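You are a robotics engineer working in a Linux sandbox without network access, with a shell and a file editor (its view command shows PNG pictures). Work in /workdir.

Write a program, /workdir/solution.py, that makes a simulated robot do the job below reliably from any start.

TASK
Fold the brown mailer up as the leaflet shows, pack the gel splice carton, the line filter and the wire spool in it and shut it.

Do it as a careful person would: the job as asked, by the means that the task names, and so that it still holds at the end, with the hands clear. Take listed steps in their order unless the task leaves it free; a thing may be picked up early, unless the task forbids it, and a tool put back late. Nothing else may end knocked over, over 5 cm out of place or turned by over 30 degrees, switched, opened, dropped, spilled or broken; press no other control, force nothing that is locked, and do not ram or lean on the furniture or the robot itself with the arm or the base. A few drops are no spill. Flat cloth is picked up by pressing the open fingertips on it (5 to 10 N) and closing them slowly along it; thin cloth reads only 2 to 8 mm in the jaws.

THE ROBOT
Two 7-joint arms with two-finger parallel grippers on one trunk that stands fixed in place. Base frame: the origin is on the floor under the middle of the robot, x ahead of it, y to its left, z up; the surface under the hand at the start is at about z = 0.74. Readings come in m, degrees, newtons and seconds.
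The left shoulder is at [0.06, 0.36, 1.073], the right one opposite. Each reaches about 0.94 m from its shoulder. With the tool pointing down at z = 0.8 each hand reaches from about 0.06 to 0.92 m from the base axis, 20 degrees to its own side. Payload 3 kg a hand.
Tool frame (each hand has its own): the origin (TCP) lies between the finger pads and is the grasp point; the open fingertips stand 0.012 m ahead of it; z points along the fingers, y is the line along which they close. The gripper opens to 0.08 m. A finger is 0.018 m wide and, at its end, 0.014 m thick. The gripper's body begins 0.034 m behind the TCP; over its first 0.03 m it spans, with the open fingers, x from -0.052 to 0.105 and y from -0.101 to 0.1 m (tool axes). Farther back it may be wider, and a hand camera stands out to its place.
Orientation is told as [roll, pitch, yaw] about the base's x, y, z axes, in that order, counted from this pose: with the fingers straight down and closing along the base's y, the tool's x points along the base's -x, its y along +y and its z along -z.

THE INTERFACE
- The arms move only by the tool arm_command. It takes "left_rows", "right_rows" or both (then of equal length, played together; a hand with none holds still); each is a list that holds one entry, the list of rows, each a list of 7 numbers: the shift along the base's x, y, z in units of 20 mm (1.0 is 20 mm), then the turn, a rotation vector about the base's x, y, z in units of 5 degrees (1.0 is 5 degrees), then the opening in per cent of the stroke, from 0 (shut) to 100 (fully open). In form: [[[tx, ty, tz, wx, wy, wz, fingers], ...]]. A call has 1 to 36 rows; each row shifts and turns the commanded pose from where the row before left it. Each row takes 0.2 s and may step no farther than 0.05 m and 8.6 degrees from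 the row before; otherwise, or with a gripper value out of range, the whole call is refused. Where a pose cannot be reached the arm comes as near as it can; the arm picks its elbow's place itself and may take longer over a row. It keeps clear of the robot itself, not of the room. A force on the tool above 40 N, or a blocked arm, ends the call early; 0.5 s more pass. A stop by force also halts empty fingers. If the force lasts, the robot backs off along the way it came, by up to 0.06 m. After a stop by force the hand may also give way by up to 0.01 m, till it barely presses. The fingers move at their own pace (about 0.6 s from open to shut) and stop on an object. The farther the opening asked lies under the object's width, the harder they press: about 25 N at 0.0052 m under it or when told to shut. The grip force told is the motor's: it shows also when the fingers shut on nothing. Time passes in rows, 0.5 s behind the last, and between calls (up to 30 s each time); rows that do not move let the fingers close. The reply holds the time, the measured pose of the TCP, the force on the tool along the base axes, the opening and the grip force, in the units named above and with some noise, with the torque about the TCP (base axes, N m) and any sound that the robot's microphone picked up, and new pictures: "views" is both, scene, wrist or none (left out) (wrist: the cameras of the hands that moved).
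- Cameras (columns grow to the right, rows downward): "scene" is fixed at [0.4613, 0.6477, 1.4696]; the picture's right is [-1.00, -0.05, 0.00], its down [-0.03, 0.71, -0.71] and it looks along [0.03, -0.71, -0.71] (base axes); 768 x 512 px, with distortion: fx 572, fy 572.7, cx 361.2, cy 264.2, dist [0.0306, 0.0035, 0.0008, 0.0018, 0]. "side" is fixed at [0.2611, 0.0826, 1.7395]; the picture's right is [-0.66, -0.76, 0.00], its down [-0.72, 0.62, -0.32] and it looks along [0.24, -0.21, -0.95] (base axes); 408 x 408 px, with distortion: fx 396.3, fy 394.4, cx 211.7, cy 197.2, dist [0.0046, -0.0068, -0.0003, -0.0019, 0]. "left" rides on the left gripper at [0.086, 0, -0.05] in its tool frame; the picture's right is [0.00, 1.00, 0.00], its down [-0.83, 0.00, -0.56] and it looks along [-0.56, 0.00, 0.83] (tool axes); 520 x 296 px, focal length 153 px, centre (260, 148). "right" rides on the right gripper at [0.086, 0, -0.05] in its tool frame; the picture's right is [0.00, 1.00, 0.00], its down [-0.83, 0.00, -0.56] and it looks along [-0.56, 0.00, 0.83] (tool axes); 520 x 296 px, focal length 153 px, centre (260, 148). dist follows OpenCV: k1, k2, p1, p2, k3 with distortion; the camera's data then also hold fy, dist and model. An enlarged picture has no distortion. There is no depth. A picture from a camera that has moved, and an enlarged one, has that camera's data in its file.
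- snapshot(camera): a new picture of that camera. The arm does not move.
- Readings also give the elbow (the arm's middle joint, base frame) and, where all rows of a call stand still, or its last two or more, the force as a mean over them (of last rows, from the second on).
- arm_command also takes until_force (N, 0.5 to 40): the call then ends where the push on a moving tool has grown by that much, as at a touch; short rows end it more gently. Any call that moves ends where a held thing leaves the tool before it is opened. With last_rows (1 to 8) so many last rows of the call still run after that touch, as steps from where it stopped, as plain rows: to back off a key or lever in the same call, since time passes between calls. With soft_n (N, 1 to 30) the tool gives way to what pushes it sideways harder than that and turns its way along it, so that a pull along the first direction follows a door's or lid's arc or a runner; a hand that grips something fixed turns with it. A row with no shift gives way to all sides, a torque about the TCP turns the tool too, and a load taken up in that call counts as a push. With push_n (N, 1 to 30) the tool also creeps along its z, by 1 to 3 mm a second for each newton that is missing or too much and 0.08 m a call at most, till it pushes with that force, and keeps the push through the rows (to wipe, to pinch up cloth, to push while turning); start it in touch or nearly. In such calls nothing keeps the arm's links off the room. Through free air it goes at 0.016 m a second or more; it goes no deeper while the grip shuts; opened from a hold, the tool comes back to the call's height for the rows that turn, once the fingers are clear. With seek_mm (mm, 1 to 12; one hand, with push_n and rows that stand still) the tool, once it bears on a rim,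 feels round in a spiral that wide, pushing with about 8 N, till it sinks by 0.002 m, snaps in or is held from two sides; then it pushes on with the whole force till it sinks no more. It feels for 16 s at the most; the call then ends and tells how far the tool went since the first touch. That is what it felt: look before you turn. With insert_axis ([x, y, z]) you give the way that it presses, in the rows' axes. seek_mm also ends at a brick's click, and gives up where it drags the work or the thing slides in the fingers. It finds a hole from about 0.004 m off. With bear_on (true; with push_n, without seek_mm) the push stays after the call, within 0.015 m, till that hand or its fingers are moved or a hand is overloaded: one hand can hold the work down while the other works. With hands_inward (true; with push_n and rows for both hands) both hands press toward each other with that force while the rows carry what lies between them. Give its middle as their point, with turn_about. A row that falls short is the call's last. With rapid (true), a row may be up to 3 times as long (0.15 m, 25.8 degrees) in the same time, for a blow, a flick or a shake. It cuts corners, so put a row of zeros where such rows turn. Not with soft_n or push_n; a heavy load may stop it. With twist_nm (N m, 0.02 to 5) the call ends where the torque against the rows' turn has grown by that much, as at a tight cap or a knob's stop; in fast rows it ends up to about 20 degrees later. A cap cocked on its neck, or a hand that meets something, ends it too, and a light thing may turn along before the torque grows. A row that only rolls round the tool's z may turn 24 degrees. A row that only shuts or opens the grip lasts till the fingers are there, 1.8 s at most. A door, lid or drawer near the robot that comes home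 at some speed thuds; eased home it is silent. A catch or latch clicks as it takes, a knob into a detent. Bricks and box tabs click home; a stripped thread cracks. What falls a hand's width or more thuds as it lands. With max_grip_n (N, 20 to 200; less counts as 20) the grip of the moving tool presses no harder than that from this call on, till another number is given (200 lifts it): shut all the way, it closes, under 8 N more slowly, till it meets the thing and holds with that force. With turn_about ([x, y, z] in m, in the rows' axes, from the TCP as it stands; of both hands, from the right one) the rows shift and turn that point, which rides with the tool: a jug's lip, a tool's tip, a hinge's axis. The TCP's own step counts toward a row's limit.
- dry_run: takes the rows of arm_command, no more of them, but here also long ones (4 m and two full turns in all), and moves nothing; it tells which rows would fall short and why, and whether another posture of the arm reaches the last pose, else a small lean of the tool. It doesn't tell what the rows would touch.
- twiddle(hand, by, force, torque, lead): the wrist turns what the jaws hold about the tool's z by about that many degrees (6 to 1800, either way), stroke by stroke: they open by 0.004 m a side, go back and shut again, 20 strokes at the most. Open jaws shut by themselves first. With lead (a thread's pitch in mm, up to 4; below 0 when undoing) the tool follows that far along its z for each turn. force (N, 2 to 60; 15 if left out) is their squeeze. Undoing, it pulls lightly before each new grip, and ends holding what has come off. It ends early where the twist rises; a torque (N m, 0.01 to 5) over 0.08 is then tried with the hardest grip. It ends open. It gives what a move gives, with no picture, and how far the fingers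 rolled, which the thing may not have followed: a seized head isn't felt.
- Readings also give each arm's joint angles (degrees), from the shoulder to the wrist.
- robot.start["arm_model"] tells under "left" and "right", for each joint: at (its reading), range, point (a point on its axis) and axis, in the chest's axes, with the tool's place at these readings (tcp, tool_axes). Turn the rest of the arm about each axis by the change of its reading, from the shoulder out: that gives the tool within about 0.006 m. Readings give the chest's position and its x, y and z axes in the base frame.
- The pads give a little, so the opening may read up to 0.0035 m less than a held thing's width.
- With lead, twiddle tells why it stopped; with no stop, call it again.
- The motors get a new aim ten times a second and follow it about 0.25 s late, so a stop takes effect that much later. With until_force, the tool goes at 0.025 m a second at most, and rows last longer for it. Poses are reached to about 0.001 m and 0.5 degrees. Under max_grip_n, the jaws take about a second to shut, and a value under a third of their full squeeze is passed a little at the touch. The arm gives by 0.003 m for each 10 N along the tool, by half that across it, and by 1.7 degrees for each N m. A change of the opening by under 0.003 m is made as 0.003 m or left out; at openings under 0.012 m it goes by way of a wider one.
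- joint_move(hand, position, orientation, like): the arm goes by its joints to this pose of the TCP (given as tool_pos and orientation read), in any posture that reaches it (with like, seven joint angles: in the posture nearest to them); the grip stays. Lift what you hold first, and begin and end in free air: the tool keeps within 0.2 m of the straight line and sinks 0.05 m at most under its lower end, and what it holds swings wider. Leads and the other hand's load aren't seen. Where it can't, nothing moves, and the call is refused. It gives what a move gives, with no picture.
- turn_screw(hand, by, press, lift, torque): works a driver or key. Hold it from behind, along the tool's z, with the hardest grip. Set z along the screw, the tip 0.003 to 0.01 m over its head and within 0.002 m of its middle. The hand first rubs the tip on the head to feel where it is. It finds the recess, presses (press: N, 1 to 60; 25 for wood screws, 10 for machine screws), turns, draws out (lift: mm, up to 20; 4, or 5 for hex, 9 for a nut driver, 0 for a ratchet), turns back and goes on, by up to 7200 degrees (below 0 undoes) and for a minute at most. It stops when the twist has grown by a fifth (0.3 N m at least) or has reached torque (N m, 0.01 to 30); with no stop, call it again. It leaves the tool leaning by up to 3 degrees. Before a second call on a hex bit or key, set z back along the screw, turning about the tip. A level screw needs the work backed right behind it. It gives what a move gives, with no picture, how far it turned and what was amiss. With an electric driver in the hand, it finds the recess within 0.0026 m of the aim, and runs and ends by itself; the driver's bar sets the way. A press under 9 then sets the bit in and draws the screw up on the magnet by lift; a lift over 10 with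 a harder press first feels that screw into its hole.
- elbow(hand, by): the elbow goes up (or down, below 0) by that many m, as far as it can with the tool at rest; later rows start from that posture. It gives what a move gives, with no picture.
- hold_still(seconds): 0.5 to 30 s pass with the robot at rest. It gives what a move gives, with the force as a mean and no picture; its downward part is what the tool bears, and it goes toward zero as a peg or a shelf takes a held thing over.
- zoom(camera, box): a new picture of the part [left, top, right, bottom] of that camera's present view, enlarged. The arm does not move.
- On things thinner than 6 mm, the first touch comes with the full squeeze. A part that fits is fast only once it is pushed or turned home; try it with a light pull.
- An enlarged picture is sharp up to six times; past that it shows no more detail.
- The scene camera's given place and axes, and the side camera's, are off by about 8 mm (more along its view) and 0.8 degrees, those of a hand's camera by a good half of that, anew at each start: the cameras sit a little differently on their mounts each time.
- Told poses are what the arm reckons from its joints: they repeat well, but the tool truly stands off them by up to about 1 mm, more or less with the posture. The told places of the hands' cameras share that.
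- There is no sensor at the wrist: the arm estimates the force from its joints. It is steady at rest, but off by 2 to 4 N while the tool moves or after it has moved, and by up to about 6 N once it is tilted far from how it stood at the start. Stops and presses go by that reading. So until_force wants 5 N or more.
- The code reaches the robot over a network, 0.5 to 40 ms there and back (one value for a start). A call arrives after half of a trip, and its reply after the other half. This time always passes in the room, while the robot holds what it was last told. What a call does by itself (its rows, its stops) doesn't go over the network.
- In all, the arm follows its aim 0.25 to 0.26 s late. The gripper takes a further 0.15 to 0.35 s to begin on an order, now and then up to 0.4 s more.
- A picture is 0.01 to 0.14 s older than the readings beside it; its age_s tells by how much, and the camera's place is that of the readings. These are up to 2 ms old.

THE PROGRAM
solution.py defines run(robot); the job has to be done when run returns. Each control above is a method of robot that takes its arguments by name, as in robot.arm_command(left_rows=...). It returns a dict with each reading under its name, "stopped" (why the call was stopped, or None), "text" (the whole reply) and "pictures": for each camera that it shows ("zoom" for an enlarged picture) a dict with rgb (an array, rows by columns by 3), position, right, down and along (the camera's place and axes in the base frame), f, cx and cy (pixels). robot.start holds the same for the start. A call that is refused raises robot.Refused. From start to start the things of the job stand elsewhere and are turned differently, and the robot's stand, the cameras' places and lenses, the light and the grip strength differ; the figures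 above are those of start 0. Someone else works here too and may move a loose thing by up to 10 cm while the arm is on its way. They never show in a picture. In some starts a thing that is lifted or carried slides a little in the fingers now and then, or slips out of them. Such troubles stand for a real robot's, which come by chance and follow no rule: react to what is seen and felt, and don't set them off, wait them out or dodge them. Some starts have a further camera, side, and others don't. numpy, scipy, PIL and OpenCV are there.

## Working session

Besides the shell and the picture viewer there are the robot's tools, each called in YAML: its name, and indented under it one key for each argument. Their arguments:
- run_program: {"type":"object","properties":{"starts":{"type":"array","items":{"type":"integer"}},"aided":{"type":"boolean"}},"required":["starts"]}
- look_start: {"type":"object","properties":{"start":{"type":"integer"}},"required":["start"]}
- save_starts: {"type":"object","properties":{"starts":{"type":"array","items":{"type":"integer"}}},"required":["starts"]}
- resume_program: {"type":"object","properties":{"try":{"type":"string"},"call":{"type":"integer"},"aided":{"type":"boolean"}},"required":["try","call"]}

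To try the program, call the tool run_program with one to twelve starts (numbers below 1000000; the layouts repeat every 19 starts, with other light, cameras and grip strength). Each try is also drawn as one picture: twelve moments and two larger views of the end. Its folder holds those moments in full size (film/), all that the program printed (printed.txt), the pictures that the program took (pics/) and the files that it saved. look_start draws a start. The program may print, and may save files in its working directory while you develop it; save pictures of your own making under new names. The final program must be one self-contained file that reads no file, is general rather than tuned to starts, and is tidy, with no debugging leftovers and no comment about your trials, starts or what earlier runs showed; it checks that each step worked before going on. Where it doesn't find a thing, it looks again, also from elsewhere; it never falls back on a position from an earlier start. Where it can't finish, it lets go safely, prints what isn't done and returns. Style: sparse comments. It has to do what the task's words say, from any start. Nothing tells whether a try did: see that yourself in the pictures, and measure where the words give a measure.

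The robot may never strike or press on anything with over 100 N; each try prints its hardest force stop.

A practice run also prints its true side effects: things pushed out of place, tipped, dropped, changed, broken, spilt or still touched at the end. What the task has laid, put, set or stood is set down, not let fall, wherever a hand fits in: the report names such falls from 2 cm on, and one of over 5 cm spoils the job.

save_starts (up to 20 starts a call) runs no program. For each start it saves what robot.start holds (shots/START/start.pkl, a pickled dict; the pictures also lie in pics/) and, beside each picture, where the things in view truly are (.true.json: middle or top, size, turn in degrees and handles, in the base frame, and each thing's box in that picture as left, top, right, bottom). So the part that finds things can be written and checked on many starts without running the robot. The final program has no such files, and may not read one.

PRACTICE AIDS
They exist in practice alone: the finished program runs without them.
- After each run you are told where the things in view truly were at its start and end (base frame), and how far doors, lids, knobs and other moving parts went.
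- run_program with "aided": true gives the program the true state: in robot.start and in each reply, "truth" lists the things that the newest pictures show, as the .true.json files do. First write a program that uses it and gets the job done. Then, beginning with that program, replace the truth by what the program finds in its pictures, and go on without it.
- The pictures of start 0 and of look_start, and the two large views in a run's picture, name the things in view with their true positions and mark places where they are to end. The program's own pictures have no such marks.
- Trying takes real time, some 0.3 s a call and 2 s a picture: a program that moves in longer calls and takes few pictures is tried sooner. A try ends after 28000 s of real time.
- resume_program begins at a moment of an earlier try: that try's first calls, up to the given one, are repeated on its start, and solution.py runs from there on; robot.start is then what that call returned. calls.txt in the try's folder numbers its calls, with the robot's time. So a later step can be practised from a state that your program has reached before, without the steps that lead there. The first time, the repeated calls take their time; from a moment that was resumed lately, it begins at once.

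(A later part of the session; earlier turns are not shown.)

run_program:
  starts: [24,25,28,29,33,34,37,21]
  aided: true

```text
start 24: the program ran to its end; ended at 787 s after 439 calls; force stops 0; side effects: none; picture: runs/073_start24/film.png
truly, at the start (base frame, m): brown mailer middle [0.467, -0.009, 0.741], turned -51.0 degrees; gel splice carton middle [0.449, -0.29, 0.748], turned -176.0 degrees; brown mailer inside top [0.47, -0.007, 0.743], turned -51.0 degrees; line filter middle [0.585, -0.267, 0.749], turned -26.0 degrees; wire spool middle [0.791, 0.243, 0.748], turned 53.0 degrees; brown mailer left back ear middle [0.464, 0.127, 0.741], turned to 0.0 degrees (shut 90.0, open 0.0); brown mailer left lid wing middle [0.533, 0.175, 0.741], turned to 0.0 degrees (shut 90.0, open 0.0); brown mailer back wall middle [0.533, 0.044, 0.741], turned to -0.0 degrees (shut 90.0, open 0.0); brown mailer lid middle [0.598, 0.097, 0.741], turned to -0.0 degrees (shut 90.0, open 0.0); brown mailer left outer wall middle [0.39, 0.085, 0.741], turned to -0.0 degrees (shut 90.0, open 0.0); brown mailer left wall top middle [0.367, 0.114, 0.741], turned to -0.0 degrees (shut 90.0, open 0.0); brown mailer left inner wall middle [0.344, 0.142, 0.741], turned to -0.0 degrees (shut 90.0, open 0.0); brown mailer tuck flap middle [0.659, 0.147, 0.741], turned to -0.0 degrees (shut 90.0, open 0.0); brown mailer left front ear middle [0.334, 0.022, 0.741], turned to -0.0 degrees (shut 90.0, open 0.0); brown mailer right lid wing middle [0.661, 0.017, 0.741], turned to 0.0 degrees (shut 90.0, open 0.0); brown mailer right back ear middle [0.599, -0.041, 0.741], turned to 0.0 degrees (shut 90.0, open 0.0)
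truly, at the end (base frame, m): brown mailer middle [0.433, 0.034, 0.741], turned -84.0 degrees; gel splice carton middle [0.438, 0.011, 0.751], turned -175.0 degrees; brown mailer inside top [0.437, 0.034, 0.743], turned -84.0 degrees; line filter middle [0.432, 0.06, 0.752], turned 5.0 degrees; wire spool middle [0.428, 0.012, 0.768], turned 119.0 degrees; brown mailer left wall top middle [0.425, 0.119, 0.808], turned to 93.0 degrees (shut 90.0, open 0.0); brown mailer lid middle [0.434, 0.034, 0.806], turned to 91.5 degrees (shut 90.0, open 0.0); brown mailer left lid wing middle [0.428, 0.109, 0.782], turned to 94.3 degrees (shut 90.0, open 0.0); brown mailer left inner wall middle [0.425, 0.115, 0.776], turned to 86.4 degrees (shut 90.0, open 0.0); brown mailer left outer wall middle [0.425, 0.122, 0.775], turned to 89.6 degrees (shut 90.0, open 0.0); brown mailer left back ear middle [0.453, 0.122, 0.773], turned to 89.5 degrees (shut 90.0, open 0.0); brown mailer left front ear middle [0.396, 0.116, 0.774], turned to 89.5 degrees (shut 90.0, open 0.0); brown mailer back wall middle [0.484, 0.039, 0.775], turned to 91.0 degrees (shut 90.0, open 0.0); brown mailer right wall top middle [0.441, -0.051, 0.808], turned to 92.1 degrees (shut 90.0, open 0.0); brown mailer tuck flap middle [0.385, 0.029, 0.774], turned to 88.1 degrees (shut 90.0, open 0.0); brown mailer front wall middle [0.382, 0.029, 0.775], turned to 89.3 degrees (shut 90.0, open 0.0)
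truly, parts that move: brown mailer left back ear turns from 90 (shut) to 0 (open) degrees: 0 at the start, 0 to 153.8 on the way, 89.5 at the end; brown mailer left lid wing turns from 90 (shut) to 0 (open) degrees: 0 at the start, -0.3 to 163.4 on the way, 94.3 at the end; brown mailer back wall turns from 90 (shut) to 0 (open) degrees: -0 at the start, -0.2 to 91.1 on the way, 91 at the end; brown mailer lid turns from 90 (shut) to 0 (open) degrees: -0 at the start, -11.2 to 91.5 on the way, 91.5 at the end; brown mailer left outer wall turns from 90 (shut) to 0 (open) degrees: -0 at the start, -0 to 90.4 on the way, 89.6 at the end; brown mailer left wall top turns from 90 (shut) to 0 (open) degrees: -0 at the start, -0 to 98.1 on the way, 93 at the end; brown mailer left inner wall turns from 90 (shut) to 0 (open) degrees: -0 at the start, -0 to 103.7 on the way, 86.4 at the end; brown mailer tuck flap turns from 90 (shut) to 0 (open) degrees: -0 at the start, -0.6 to 119.8 on the way, 88.1 at the end
pack the line filter: the line filter is not in the mailer
DONE

start 25: the program ran to its end; ended at 895 s after 483 calls; force stops 1, the hardest at 40 N; side effects: none; picture: runs/073_start25/film.png
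truly, at the start (base frame, m): brown mailer middle [0.552, 0.057, 0.741], turned 109.0 degrees; gel splice carton middle [0.379, -0.243, 0.748], turned -127.0 degrees; brown mailer inside top [0.549, 0.055, 0.743], turned 109.0 degrees; line filter middle [0.649, -0.231, 0.749], turned 94.0 degrees; wire spool middle [0.683, 0.26, 0.748], turned -74.0 degrees; brown mailer left lid wing middle [0.426, -0.094, 0.741], turned to 0.0 degrees (shut 90.0, open 0.0); brown mailer right front ear middle [0.597, 0.185, 0.741], turned to -0.0 degrees (shut 90.0, open 0.0); brown mailer right wall top middle [0.501, 0.207, 0.741], turned to -0.0 degrees (shut 90.0, open 0.0); brown mailer right outer wall middle [0.513, 0.172, 0.741], turned to -0.0 degrees (shut 90.0, open 0.0); brown mailer right inner wall middle [0.49, 0.241, 0.741], turned to -0.0 degrees (shut 90.0, open 0.0); brown mailer left back ear middle [0.508, -0.072, 0.741], turned to 0.0 degrees (shut 90.0, open 0.0); brown mailer left inner wall middle [0.615, -0.128, 0.741], turned to -0.0 degrees (shut 90.0, open 0.0); brown mailer left wall top middle [0.604, -0.094, 0.741], turned to -0.0 degrees (shut 90.0, open 0.0); brown mailer front wall middle [0.632, 0.084, 0.741], turned to 0.0 degrees (shut 90.0, open 0.0); brown mailer right back ear middle [0.439, 0.132, 0.741], turned to 0.0 degrees (shut 90.0, open 0.0); brown mailer left outer wall middle [0.592, -0.059, 0.741], turned to -0.0 degrees (shut 90.0, open 0.0)
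truly, at the end (base frame, m): brown mailer middle [0.434, 0.007, 0.741], turned -84.0 degrees; gel splice carton middle [0.436, -0.016, 0.751], turned -174.0 degrees; brown mailer inside top [0.438, 0.008, 0.743], turned -84.0 degrees; line filter middle [0.43, 0.035, 0.752], turned 5.0 degrees; wire spool middle [0.431, -0.012, 0.768], turned -37.0 degrees; brown mailer left wall top middle [0.425, 0.092, 0.808], turned to 91.7 degrees (shut 90.0, open 0.0); brown mailer lid middle [0.434, 0.007, 0.806], turned to 91.5 degrees (shut 90.0, open 0.0); brown mailer left lid wing middle [0.428, 0.082, 0.782], turned to 93.9 degrees (shut 90.0, open 0.0); brown mailer left inner wall middle [0.425, 0.088, 0.776], turned to 87.7 degrees (shut 90.0, open 0.0); brown mailer left outer wall middle [0.424, 0.095, 0.775], turned to 89.6 degrees (shut 90.0, open 0.0); brown mailer left back ear middle [0.453, 0.095, 0.773], turned to 89.5 degrees (shut 90.0, open 0.0); brown mailer left front ear middle [0.396, 0.089, 0.774], turned to 89.4 degrees (shut 90.0, open 0.0); brown mailer back wall middle [0.484, 0.013, 0.775], turned to 91.1 degrees (shut 90.0, open 0.0); brown mailer tuck flap middle [0.385, 0.002, 0.774], turned to 88.1 degrees (shut 90.0, open 0.0); brown mailer front wall middle [0.382, 0.002, 0.775], turned to 89.3 degrees (shut 90.0, open 0.0); brown mailer right wall top middle [0.443, -0.077, 0.808], turned to 91.2 degrees (shut 90.0, open 0.0)
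truly, parts that move: brown mailer left lid wing turns from 90 (shut) to 0 (open) degrees: 0 at the start, -0.5 to 158.2 on the way, 93.9 at the end; brown mailer right front ear turns from 90 (shut) to 0 (open) degrees: -0 at the start, -13.9 to 158.1 on the way, 89.6 at the end; brown mailer right wall top turns from 90 (shut) to 0 (open) degrees: -0 at the start, -0 to 98.8 on the way, 91.2 at the end; brown mailer right outer wall turns from 90 (shut) to 0 (open) degrees: -0 at the start, -0 to 90.5 on the way, 89.6 at the end; brown mailer right inner wall turns from 90 (shut) to 0 (open) degrees: -0 at the start, -0 to 115.6 on the way, 88.2 at the end; brown mailer left back ear turns from 90 (shut) to 0 (open) degrees: 0 at the start, 0 to 155.8 on the way, 89.5 at the end; brown mailer left inner wall turns from 90 (shut) to 0 (open) degrees: -0 at the start, -0 to 110.7 on the way, 87.7 at the end; brown mailer left wall top turns from 90 (shut) to 0 (open) degrees: -0 at the start, -0 to 97.8 on the way, 91.7 at the end
raise the front wall: a hand ran into something
pack the line filter: the line filter is not in the mailer
DONE

start 28: the program ran to its end; ended at 731 s after 414 calls; force stops 0; side effects: none; picture: runs/073_start28/film.png
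truly, at the start (base frame, m): brown mailer middle [0.379, -0.017, 0.741], turned -76.0 degrees; gel splice carton middle [0.587, -0.202, 0.748], turned 178.0 degrees; brown mailer inside top [0.383, -0.016, 0.743], turned -76.0 degrees; line filter middle [0.429, -0.332, 0.749], turned -144.0 degrees; wire spool middle [0.601, 0.184, 0.748], turned -34.0 degrees; brown mailer left lid wing middle [0.518, 0.123, 0.741], turned to 0.0 degrees (shut 90.0, open 0.0); brown mailer lid middle [0.543, 0.024, 0.741], turned to -0.0 degrees (shut 90.0, open 0.0); brown mailer tuck flap middle [0.62, 0.044, 0.741], turned to -0.0 degrees (shut 90.0, open 0.0); brown mailer left back ear middle [0.434, 0.108, 0.741], turned to 0.0 degrees (shut 90.0, open 0.0); brown mailer back wall middle [0.462, 0.004, 0.741], turned to -0.0 degrees (shut 90.0, open 0.0); brown mailer right lid wing middle [0.567, -0.074, 0.741], turned to 0.0 degrees (shut 90.0, open 0.0); brown mailer left outer wall middle [0.35, 0.101, 0.741], turned to -0.0 degrees (shut 90.0, open 0.0); brown mailer left wall top middle [0.341, 0.137, 0.741], turned to -0.0 degrees (shut 90.0, open 0.0); brown mailer right back ear middle [0.487, -0.101, 0.741], turned to 0.0 degrees (shut 90.0, open 0.0); leaflet middle [0.821, -0.032, 0.873], turned -87.0 degrees; brown mailer left inner wall middle [0.332, 0.172, 0.741], turned to -0.0 degrees (shut 90.0, open 0.0)
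truly, at the end (base frame, m): brown mailer middle [0.385, 0.002, 0.741], turned -86.0 degrees; gel splice carton middle [0.386, -0.023, 0.751], turned -176.0 degrees; brown mailer inside top [0.389, 0.002, 0.743], turned -86.0 degrees; line filter middle [0.383, 0.028, 0.752], turned -175.0 degrees; wire spool middle [0.381, -0.02, 0.768], turned 1.0 degrees; brown mailer left wall top middle [0.378, 0.087, 0.808], turned to 92.9 degrees (shut 90.0, open 0.0); brown mailer lid middle [0.385, 0.002, 0.806], turned to 91.5 degrees (shut 90.0, open 0.0); brown mailer left lid wing middle [0.381, 0.076, 0.782], turned to 96.9 degrees (shut 90.0, open 0.0); brown mailer left inner wall middle [0.378, 0.083, 0.776], turned to 86.5 degrees (shut 90.0, open 0.0); brown mailer left outer wall middle [0.378, 0.09, 0.775], turned to 89.6 degrees (shut 90.0, open 0.0); brown mailer left back ear middle [0.406, 0.089, 0.773], turned to 89.5 degrees (shut 90.0, open 0.0); brown mailer left front ear middle [0.349, 0.085, 0.774], turned to 89.5 degrees (shut 90.0, open 0.0); brown mailer back wall middle [0.435, 0.006, 0.775], turned to 91.0 degrees (shut 90.0, open 0.0); brown mailer tuck flap middle [0.336, -0.002, 0.774], turned to 88.1 degrees (shut 90.0, open 0.0); brown mailer front wall middle [0.333, -0.002, 0.775], turned to 89.4 degrees (shut 90.0, open 0.0); brown mailer right wall top middle [0.391, -0.083, 0.808], turned to 91.1 degrees (shut 90.0, open 0.0)
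truly, parts that move: brown mailer left lid wing turns from 90 (shut) to 0 (open) degrees: 0 at the start, -0.6 to 162.6 on the way, 96.9 at the end; brown mailer lid turns from 90 (shut) to 0 (open) degrees: -0 at the start, -12.5 to 91.5 on the way, 91.5 at the end; brown mailer tuck flap turns from 90 (shut) to 0 (open) degrees: -0 at the start, -0.4 to 115.1 on the way, 88.1 at the end; brown mailer left back ear turns from 90 (shut) to 0 (open) degrees: 0 at the start, 0 to 153.5 on the way, 89.5 at the end; brown mailer back wall turns from 90 (shut) to 0 (open) degrees: -0 at the start, -0 to 91.1 on the way, 91 at the end; brown mailer right lid wing turns from 90 (shut) to 0 (open) degrees: 0 at the start, 0 to 160.1 on the way, 92.5 at the end; brown mailer left outer wall turns from 90 (shut) to 0 (open) degrees: -0 at the start, -0 to 90.4 on the way, 89.6 at the end; brown mailer left wall top turns from 90 (shut) to 0 (open) degrees: -0 at the start, -0 to 98.8 on the way, 92.9 at the end
DONE

start 29: the program ran to its end; ended at 736 s after 401 calls; force stops 0; side effects: none; picture: runs/073_start29/film.png
truly, at the start (base frame, m): brown mailer middle [0.421, 0.092, 0.741], turned -62.0 degrees; gel splice carton middle [0.367, -0.145, 0.748], turned 25.0 degrees; brown mailer inside top [0.424, 0.094, 0.743], turned -62.0 degrees; line filter middle [0.559, -0.144, 0.749], turned 36.0 degrees; wire spool middle [0.703, 0.313, 0.748], turned 7.0 degrees; brown mailer left lid wing middle [0.521, 0.261, 0.741], turned to 0.0 degrees (shut 90.0, open 0.0); brown mailer right inner wall middle [0.513, -0.079, 0.741], turned to -0.0 degrees (shut 90.0, open 0.0); brown mailer left back ear middle [0.444, 0.227, 0.741], turned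 to 0.0 degrees (shut 90.0, open 0.0); brown mailer right wall top middle [0.496, -0.048, 0.741], turned to -0.0 degrees (shut 90.0, open 0.0); brown mailer lid middle [0.569, 0.172, 0.741], turned to -0.0 degrees (shut 90.0, open 0.0); brown mailer tuck flap middle [0.64, 0.209, 0.741], turned to -0.0 degrees (shut 90.0, open 0.0); brown mailer right outer wall middle [0.478, -0.015, 0.741], turned to -0.0 degrees (shut 90.0, open 0.0); brown mailer right back ear middle [0.545, 0.037, 0.741], turned to 0.0 degrees (shut 90.0, open 0.0); brown mailer left wall top middle [0.346, 0.232, 0.741], turned to -0.0 degrees (shut 90.0, open 0.0); brown mailer back wall middle [0.496, 0.132, 0.741], turned to -0.0 degrees (shut 90.0, open 0.0); brown mailer left inner wall middle [0.329, 0.264, 0.741], turned to -0.0 degrees (shut 90.0, open 0.0)
truly, at the end (base frame, m): brown mailer middle [0.428, 0.031, 0.741], turned -85.0 degrees; gel splice carton middle [0.431, 0.007, 0.751], turned 4.0 degrees; brown mailer inside top [0.432, 0.031, 0.743], turned -85.0 degrees; line filter middle [0.425, 0.059, 0.752], turned 4.0 degrees; wire spool middle [0.422, 0.008, 0.768], turned 41.0 degrees; brown mailer left wall top middle [0.421, 0.116, 0.808], turned to 93.2 degrees (shut 90.0, open 0.0); brown mailer lid middle [0.428, 0.031, 0.806], turned to 91.5 degrees (shut 90.0, open 0.0); brown mailer left lid wing middle [0.424, 0.106, 0.782], turned to 94.4 degrees (shut 90.0, open 0.0); brown mailer left inner wall middle [0.421, 0.112, 0.775], turned to 86.2 degrees (shut 90.0, open 0.0); brown mailer left outer wall middle [0.421, 0.119, 0.775], turned to 89.6 degrees (shut 90.0, open 0.0); brown mailer left back ear middle [0.449, 0.118, 0.773], turned to 89.5 degrees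 (shut 90.0, open 0.0); brown mailer left front ear middle [0.392, 0.113, 0.774], turned to 89.4 degrees (shut 90.0, open 0.0); brown mailer back wall middle [0.479, 0.035, 0.775], turned to 91.1 degrees (shut 90.0, open 0.0); brown mailer right wall top middle [0.435, -0.054, 0.808], turned to 91.5 degrees (shut 90.0, open 0.0); brown mailer tuck flap middle [0.379, 0.027, 0.774], turned to 88.1 degrees (shut 90.0, open 0.0); brown mailer front wall middle [0.376, 0.027, 0.775], turned to 89.3 degrees (shut 90.0, open 0.0)
truly, parts that move: brown mailer left lid wing turns from 90 (shut) to 0 (open) degrees: 0 at the start, -1.4 to 159.8 on the way, 94.4 at the end; brown mailer right inner wall turns from 90 (shut) to 0 (open) degrees: -0 at the start, -0 to 118.9 on the way, 87.9 at the end; brown mailer left back ear turns from 90 (shut) to 0 (open) degrees: 0 at the start, 0 to 153.6 on the way, 89.5 at the end; brown mailer right wall top turns from 90 (shut) to 0 (open) degrees: -0 at the start, -0 to 98.4 on the way, 91.5 at the end; brown mailer lid turns from 90 (shut) to 0 (open) degrees: -0 at the start, -13 to 91.5 on the way, 91.5 at the end; brown mailer tuck flap turns from 90 (shut) to 0 (open) degrees: -0 at the start, -0 to 119.9 on the way, 88.1 at the end; brown mailer right outer wall turns from 90 (shut) to 0 (open) degrees: -0 at the start, -0 to 90.5 on the way, 89.6 at the end; brown mailer right back ear turns from 90 (shut) to 0 (open) degrees: 0 at the start, 0 to 154.3 on the way, 89.5 at the end
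DONE

start 33: the program ran to its end; ended at 754 s after 416 calls; force stops 3, the hardest at 40 N; side effects: none; picture: runs/073_start33/film.png
truly, at the start (base frame, m): brown mailer middle [0.374, -0.009, 0.741], turned -117.0 degrees; gel splice carton middle [0.594, -0.246, 0.748], turned -158.0 degrees; brown mailer inside top [0.378, -0.011, 0.743], turned -117.0 degrees; line filter middle [0.365, -0.26, 0.749], turned -3.0 degrees; wire spool middle [0.487, 0.262, 0.748], turned -69.0 degrees; brown mailer right lid wing middle [0.477, -0.176, 0.741], turned to 0.0 degrees (shut 90.0, open 0.0); brown mailer tuck flap middle [0.595, -0.122, 0.741], turned to -0.0 degrees (shut 90.0, open 0.0); brown mailer right back ear middle [0.399, -0.143, 0.741], turned to 0.0 degrees (shut 90.0, open 0.0); brown mailer lid middle [0.524, -0.086, 0.741], turned to -0.0 degrees (shut 90.0, open 0.0); brown mailer back wall middle [0.45, -0.048, 0.741], turned to -0.0 degrees (shut 90.0, open 0.0); leaflet middle [0.789, 0.083, 0.873], turned -85.0 degrees; brown mailer right outer wall middle [0.318, -0.117, 0.741], turned to -0.0 degrees (shut 90.0, open 0.0); brown mailer right wall top middle [0.302, -0.15, 0.741], turned to -0.0 degrees (shut 90.0, open 0.0); brown mailer right inner wall middle [0.285, -0.182, 0.741], turned to -0.0 degrees (shut 90.0, open 0.0); brown mailer left lid wing middle [0.57, 0.005, 0.741], turned to 0.0 degrees (shut 90.0, open 0.0); brown mailer left inner wall middle [0.463, 0.164, 0.741], turned to -0.0 degrees (shut 90.0, open 0.0)
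truly, at the end (base frame, m): brown mailer middle [0.378, 0.004, 0.741], turned -88.0 degrees; gel splice carton middle [0.379, -0.021, 0.751], turned -178.0 degrees; brown mailer inside top [0.382, 0.004, 0.743], turned -88.0 degrees; line filter middle [0.377, 0.031, 0.752], turned 3.0 degrees; wire spool middle [0.371, -0.015, 0.768], turned -32.0 degrees; brown mailer left wall top middle [0.375, 0.089, 0.808], turned to 93.1 degrees (shut 90.0, open 0.0); brown mailer lid middle [0.379, 0.004, 0.806], turned to 91.5 degrees (shut 90.0, open 0.0); brown mailer left lid wing middle [0.377, 0.078, 0.782], turned to 96.9 degrees (shut 90.0, open 0.0); brown mailer left inner wall middle [0.375, 0.085, 0.776], turned to 86.3 degrees (shut 90.0, open 0.0); brown mailer left outer wall middle [0.375, 0.092, 0.775], turned to 89.6 degrees (shut 90.0, open 0.0); brown mailer left back ear middle [0.403, 0.09, 0.773], turned to 89.5 degrees (shut 90.0, open 0.0); brown mailer left front ear middle [0.346, 0.088, 0.774], turned to 89.5 degrees (shut 90.0, open 0.0); brown mailer back wall middle [0.429, 0.006, 0.775], turned to 90.9 degrees (shut 90.0, open 0.0); brown mailer right wall top middle [0.381, -0.081, 0.808], turned to 93.1 degrees (shut 90.0, open 0.0); brown mailer tuck flap middle [0.329, 0.002, 0.774], turned to 88.1 degrees (shut 90.0, open 0.0); brown mailer front wall middle [0.326, 0.002, 0.775], turned to 89.4 degrees (shut 90.0, open 0.0)
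truly, parts that move: brown mailer right lid wing turns from 90 (shut) to 0 (open) degrees: 0 at the start, 0 to 157.5 on the way, 92.3 at the end; brown mailer tuck flap turns from 90 (shut) to 0 (open) degrees: -0 at the start, -0.2 to 115.1 on the way, 88.1 at the end; brown mailer right back ear turns from 90 (shut) to 0 (open) degrees: 0 at the start, 0 to 153.5 on the way, 89.5 at the end; brown mailer lid turns from 90 (shut) to 0 (open) degrees: -0 at the start, -11.9 to 91.5 on the way, 91.5 at the end; brown mailer back wall turns from 90 (shut) to 0 (open) degrees: -0 at the start, -0.3 to 91.1 on the way, 90.9 at the end; brown mailer right outer wall turns from 90 (shut) to 0 (open) degrees: -0 at the start, -0 to 90.4 on the way, 89.6 at the end; brown mailer right wall top turns from 90 (shut) to 0 (open) degrees: -0 at the start, -0 to 98.4 on the way, 93.1 at the end; brown mailer right inner wall turns from 90 (shut) to 0 (open) degrees: -0 at the start, -0 to 99 on the way, 86.2 at the end
raise the front wall: a hand ran into something
raise the front wall: a hand ran into something
raise the front wall: a hand ran into something
DONE

start 34: the program ran to its end; ended at 752 s after 417 calls; force stops 0; side effects: none; picture: runs/073_start34/film.png
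truly, at the start (base frame, m): brown mailer middle [0.395, 0.077, 0.741], turned -111.0 degrees; gel splice carton middle [0.376, -0.209, 0.748], turned -162.0 degrees; brown mailer inside top [0.398, 0.076, 0.743], turned -111.0 degrees; line filter middle [0.497, -0.186, 0.749], turned 131.0 degrees; wire spool middle [0.569, 0.371, 0.748], turned -2.0 degrees; brown mailer left back ear middle [0.511, 0.148, 0.741], turned to 0.0 degrees (shut 90.0, open 0.0); brown mailer left inner wall middle [0.464, 0.259, 0.741], turned to -0.0 degrees (shut 90.0, open 0.0); brown mailer left wall top middle [0.451, 0.226, 0.741], turned to -0.0 degrees (shut 90.0, open 0.0); brown mailer left outer wall middle [0.438, 0.191, 0.741], turned to -0.0 degrees (shut 90.0, open 0.0); brown mailer left lid wing middle [0.588, 0.112, 0.741], turned to 0.0 degrees (shut 90.0, open 0.0); brown mailer right lid wing middle [0.515, -0.077, 0.741], turned to 0.0 degrees (shut 90.0, open 0.0); brown mailer back wall middle [0.474, 0.047, 0.741], turned to -0.0 degrees (shut 90.0, open 0.0); brown mailer left front ear middle [0.355, 0.208, 0.741], turned to -0.0 degrees (shut 90.0, open 0.0); brown mailer lid middle [0.552, 0.017, 0.741], turned to -0.0 degrees (shut 90.0, open 0.0); brown mailer right back ear middle [0.434, -0.053, 0.741], turned to 0.0 degrees (shut 90.0, open 0.0); brown mailer tuck flap middle [0.626, -0.011, 0.741], turned to -0.0 degrees (shut 90.0, open 0.0)
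truly, at the end (base frame, m): brown mailer middle [0.422, 0.031, 0.741], turned -85.0 degrees; gel splice carton middle [0.427, 0.009, 0.751], turned -175.0 degrees; brown mailer inside top [0.426, 0.032, 0.743], turned -85.0 degrees; line filter middle [0.422, 0.058, 0.752], turned -175.0 degrees; wire spool middle [0.419, 0.009, 0.768], turned 32.0 degrees; brown mailer left wall top middle [0.415, 0.116, 0.808], turned to 91.3 degrees (shut 90.0, open 0.0); brown mailer lid middle [0.423, 0.031, 0.806], turned to 91.5 degrees (shut 90.0, open 0.0); brown mailer left lid wing middle [0.418, 0.106, 0.782], turned to 95.0 degrees (shut 90.0, open 0.0); brown mailer left inner wall middle [0.415, 0.112, 0.776], turned to 88.1 degrees (shut 90.0, open 0.0); brown mailer left outer wall middle [0.415, 0.119, 0.775], turned to 89.6 degrees (shut 90.0, open 0.0); brown mailer left back ear middle [0.443, 0.118, 0.773], turned to 89.5 degrees (shut 90.0, open 0.0); brown mailer left front ear middle [0.386, 0.113, 0.774], turned to 89.7 degrees (shut 90.0, open 0.0); brown mailer back wall middle [0.473, 0.036, 0.775], turned to 91.0 degrees (shut 90.0, open 0.0); brown mailer right wall top middle [0.43, -0.054, 0.808], turned to 91.1 degrees (shut 90.0, open 0.0); brown mailer tuck flap middle [0.374, 0.027, 0.774], turned to 88.1 degrees (shut 90.0, open 0.0); brown mailer front wall middle [0.371, 0.027, 0.775], turned to 89.3 degrees (shut 90.0, open 0.0)
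truly, parts that move: brown mailer left back ear turns from 90 (shut) to 0 (open) degrees: 0 at the start, 0 to 153.4 on the way, 89.5 at the end; brown mailer left inner wall turns from 90 (shut) to 0 (open) degrees: -0 at the start, -0 to 112.4 on the way, 88.1 at the end; brown mailer left wall top turns from 90 (shut) to 0 (open) degrees: -0 at the start, -0 to 98.4 on the way, 91.3 at the end; brown mailer left outer wall turns from 90 (shut) to 0 (open) degrees: -0 at the start, -0 to 90.4 on the way, 89.6 at the end; brown mailer left lid wing turns from 90 (shut) to 0 (open) degrees: 0 at the start, -0.9 to 159.4 on the way, 95 at the end; brown mailer right lid wing turns from 90 (shut) to 0 (open) degrees: 0 at the start, -0.7 to 160.4 on the way, 94.1 at the end; brown mailer back wall turns from 90 (shut) to 0 (open) degrees: -0 at the start, -0.4 to 91.5 on the way, 91 at the end; brown mailer left front ear turns from 90 (shut) to 0 (open) degrees: -0 at the start, -10.8 to 166 on the way, 89.7 at the end
DONE

start 37: the program ran to its end; ended at 688 s after 375 calls; force stops 0; side effects: none; picture: runs/073_start37/film.png
truly, at the start (base frame, m): brown mailer middle [0.384, 0.106, 0.741], turned -97.0 degrees; gel splice carton middle [0.369, -0.262, 0.748], turned -102.0 degrees; brown mailer inside top [0.388, 0.106, 0.743], turned -97.0 degrees; line filter middle [0.594, -0.185, 0.749], turned 12.0 degrees; wire spool middle [0.503, 0.354, 0.748], turned 136.0 degrees; brown mailer left lid wing middle [0.562, 0.187, 0.741], turned to 0.0 degrees (shut 90.0, open 0.0); brown mailer left back ear middle [0.479, 0.203, 0.741], turned to 0.0 degrees (shut 90.0, open 0.0); brown mailer lid middle [0.551, 0.086, 0.741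], turned to -0.0 degrees (shut 90.0, open 0.0); brown mailer right lid wing middle [0.538, -0.014, 0.741], turned to 0.0 degrees (shut 90.0, open 0.0); brown mailer tuck flap middle [0.63, 0.077, 0.741], turned to -0.0 degrees (shut 90.0, open 0.0); brown mailer left wall top middle [0.402, 0.264, 0.741], turned to -0.0 degrees (shut 90.0, open 0.0); brown mailer right back ear middle [0.454, -0.01, 0.741], turned to 0.0 degrees (shut 90.0, open 0.0); brown mailer left outer wall middle [0.398, 0.227, 0.741], turned to -0.0 degrees (shut 90.0, open 0.0); brown mailer back wall middle [0.468, 0.096, 0.741], turned to -0.0 degrees (shut 90.0, open 0.0); brown mailer left inner wall middle [0.406, 0.3, 0.741], turned to -0.0 degrees (shut 90.0, open 0.0); brown mailer right inner wall middle [0.361, -0.087, 0.741], turned to -0.0 degrees (shut 90.0, open 0.0)
truly, at the end (base frame, m): brown mailer middle [0.426, 0.032, 0.741], turned -86.0 degrees; gel splice carton middle [0.43, 0.01, 0.751], turned -174.0 degrees; brown mailer inside top [0.43, 0.032, 0.743], turned -86.0 degrees; line filter middle [0.427, 0.058, 0.752], turned 4.0 degrees; wire spool middle [0.422, 0.009, 0.768], turned 170.0 degrees; brown mailer left wall top middle [0.42, 0.117, 0.809], turned to 90.4 degrees (shut 90.0, open 0.0); brown mailer lid middle [0.427, 0.032, 0.806], turned to 91.5 degrees (shut 90.0, open 0.0); brown mailer left lid wing middle [0.423, 0.107, 0.782], turned to 95.0 degrees (shut 90.0, open 0.0); brown mailer left inner wall middle [0.42, 0.113, 0.776], turned to 89.0 degrees (shut 90.0, open 0.0); brown mailer left outer wall middle [0.42, 0.12, 0.775], turned to 89.6 degrees (shut 90.0, open 0.0); brown mailer left back ear middle [0.448, 0.119, 0.773], turned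 to 89.5 degrees (shut 90.0, open 0.0); brown mailer left front ear middle [0.391, 0.114, 0.774], turned to 89.5 degrees (shut 90.0, open 0.0); brown mailer back wall middle [0.477, 0.036, 0.775], turned to 91.1 degrees (shut 90.0, open 0.0); brown mailer right wall top middle [0.433, -0.053, 0.808], turned to 90.7 degrees (shut 90.0, open 0.0); brown mailer tuck flap middle [0.378, 0.028, 0.774], turned to 88.1 degrees (shut 90.0, open 0.0); brown mailer front wall middle [0.375, 0.028, 0.775], turned to 89.3 degrees (shut 90.0, open 0.0)
truly, parts that move: brown mailer left lid wing turns from 90 (shut) to 0 (open) degrees: 0 at the start, -1 to 161 on the way, 95 at the end; brown mailer left back ear turns from 90 (shut) to 0 (open) degrees: 0 at the start, 0 to 155.9 on the way, 89.5 at the end; brown mailer lid turns from 90 (shut) to 0 (open) degrees: -0 at the start, -12.9 to 91.5 on the way, 91.5 at the end; brown mailer right lid wing turns from 90 (shut) to 0 (open) degrees: 0 at the start, -0.7 to 160.5 on the way, 94.2 at the end; brown mailer tuck flap turns from 90 (shut) to 0 (open) degrees: -0 at the start, -0.7 to 115 on the way, 88.1 at the end; brown mailer left wall top turns from 90 (shut) to 0 (open) degrees: -0 at the start, -0 to 99.1 on the way, 90.4 at the end; brown mailer right back ear turns from 90 (shut) to 0 (open) degrees: 0 at the start, 0 to 154 on the way, 89.5 at the end; brown mailer left outer wall turns from 90 (shut) to 0 (open) degrees: -0 at the start, -0 to 90.4 on the way, 89.6 at the end
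DONE

start 21: the program ran to its end; ended at 859 s after 463 calls; force stops 0; side effects: none; picture: runs/073_start21/film.png
truly, at the start (base frame, m): brown mailer middle [0.677, -0.007, 0.741], turned 77.0 degrees; gel splice carton middle [0.495, -0.335, 0.748], turned -173.0 degrees; brown mailer inside top [0.673, -0.006, 0.743], turned 77.0 degrees; line filter middle [0.489, -0.259, 0.749], turned 50.0 degrees; wire spool middle [0.593, 0.19, 0.748], turned 37.0 degrees; brown mailer right back ear middle [0.619, 0.116, 0.741], turned to 0.0 degrees (shut 90.0, open 0.0); brown mailer right lid wing middle [0.535, 0.129, 0.741], turned to 0.0 degrees (shut 90.0, open 0.0); brown mailer back wall middle [0.594, 0.012, 0.741], turned to -0.0 degrees (shut 90.0, open 0.0); brown mailer right outer wall middle [0.704, 0.112, 0.741], turned to -0.0 degrees (shut 90.0, open 0.0); brown mailer lid middle [0.513, 0.03, 0.741], turned to -0.0 degrees (shut 90.0, open 0.0); brown mailer right wall top middle [0.712, 0.148, 0.741], turned to -0.0 degrees (shut 90.0, open 0.0); brown mailer right inner wall middle [0.72, 0.183, 0.741], turned to -0.0 degrees (shut 90.0, open 0.0); brown mailer tuck flap middle [0.435, 0.047, 0.741], turned to -0.0 degrees (shut 90.0, open 0.0); brown mailer left inner wall middle [0.634, -0.197, 0.741], turned to -0.0 degrees (shut 90.0, open 0.0); brown mailer right front ear middle [0.782, 0.08, 0.741], turned to -0.0 degrees (shut 90.0, open 0.0); brown mailer left wall top middle [0.642, -0.162, 0.741], turned to -0.0 degrees (shut 90.0, open 0.0)
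truly, at the end (base frame, m): brown mailer middle [0.462, 0.006, 0.741], turned -87.0 degrees; gel splice carton middle [0.466, -0.018, 0.751], turned -178.0 degrees; brown mailer inside top [0.466, 0.006, 0.743], turned -87.0 degrees; line filter middle [0.458, 0.032, 0.752], turned 4.0 degrees; wire spool middle [0.455, -0.015, 0.768], turned 101.0 degrees; brown mailer left wall top middle [0.457, 0.091, 0.808], turned to 92.1 degrees (shut 90.0, open 0.0); brown mailer lid middle [0.462, 0.006, 0.806], turned to 91.5 degrees (shut 90.0, open 0.0); brown mailer left lid wing middle [0.459, 0.081, 0.782], turned to 94.6 degrees (shut 90.0, open 0.0); brown mailer left inner wall middle [0.457, 0.087, 0.776], turned to 87.2 degrees (shut 90.0, open 0.0); brown mailer left outer wall middle [0.457, 0.094, 0.775], turned to 89.6 degrees (shut 90.0, open 0.0); brown mailer left back ear middle [0.485, 0.092, 0.773], turned to 89.5 degrees (shut 90.0, open 0.0); brown mailer left front ear middle [0.428, 0.089, 0.774], turned to 89.4 degrees (shut 90.0, open 0.0); brown mailer back wall middle [0.513, 0.009, 0.775], turned to 91.0 degrees (shut 90.0, open 0.0); brown mailer tuck flap middle [0.413, 0.003, 0.774], turned to 88.1 degrees (shut 90.0, open 0.0); brown mailer front wall middle [0.41, 0.002, 0.775], turned to 89.4 degrees (shut 90.0, open 0.0); brown mailer right wall top middle [0.467, -0.079, 0.808], turned to 91.7 degrees (shut 90.0, open 0.0)
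truly, parts that move: brown mailer right back ear turns from 90 (shut) to 0 (open) degrees: 0 at the start, 0 to 153.3 on the way, 89.5 at the end; brown mailer right lid wing turns from 90 (shut) to 0 (open) degrees: 0 at the start, 0 to 161.4 on the way, 94.7 at the end; brown mailer back wall turns from 90 (shut) to 0 (open) degrees: -0 at the start, -0 to 91.2 on the way, 91 at the end; brown mailer right outer wall turns from 90 (shut) to 0 (open) degrees: -0 at the start, -0 to 90.4 on the way, 89.6 at the end; brown mailer lid turns from 90 (shut) to 0 (open) degrees: -0 at the start, -12.8 to 91.5 on the way, 91.5 at the end; brown mailer right wall top turns from 90 (shut) to 0 (open) degrees: -0 at the start, -0 to 99.2 on the way, 91.7 at the end; brown mailer right inner wall turns from 90 (shut) to 0 (open) degrees: -0 at the start, -0 to 110.3 on the way, 87.7 at the end; brown mailer tuck flap turns from 90 (shut) to 0 (open) degrees: -0 at the start, -0 to 132.3 on the way, 88.1 at the end
DONE
```

```bash
cd /workdir; ls; ls runs | tail -5; wc -l src/*.py; dev/sum 73
```

```text
__pycache__
dev
out
pics
runs
shots
solution.py
src
src_062
src_073
start0
073_start28
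073_start29
073_start33
073_start34
073_start37
  264 src/a_core.py
  372 src/b_vision.py
  151 src/c_look.py
  259 src/d_place.py
  316 src/e_fold.py
  130 src/f_job.py
 1492 total
== start21 push6 park3 front=85/85 t300 DONE
== start24 push2 park2 front=85/84 t168 DONE
PRINT pack the line filter: the line filter is not in the mailer ['pack:1419']
== start25 push5 park2 front=84/84 t301 DONE
   ! 109 row 3 (left hand): the force on the tool passed its limit at 40
PRINT raise the front wall: a hand ran into something ['front:1371', 'place_blank:1009', 'drag:1035', 'go:180', 'move:175']
PRINT pack the line filter: the line filter is not in the mailer ['pack:1419']
== start28 push1 park1 front=85/85 t184 DONE
== start29 push2 park2 front=85/84 t167 DONE
== start33 push1 park1 front=84/84 t188 DONE
   ! 54 row 2 (right hand): the force on the tool passed its limit at 4
PRINT raise the front wall: a hand ran into something ['front:1371', 'place_blank:1009', 'drag:1035', 'go:180', 'move:175']
   ! 64 row 4 (right hand): the force on the tool passed its limit at 4
PRINT raise the front wall: a hand ran into something ['front:1371', 'place_blank:1009', 'drag:1035', 'go:180', 'move:175']
   ! 74 row 4 (right hand): the force on the tool passed its limit at 4
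PRINT raise the front wall: a hand ran into something ['front:1371', 'place_blank:1009', 'drag:1035', 'go:180', 'move:175']
== start34 push1 park2 front=84/83 t186 DONE
== start37 push1 park1 front=84/84 t132 DONE
```

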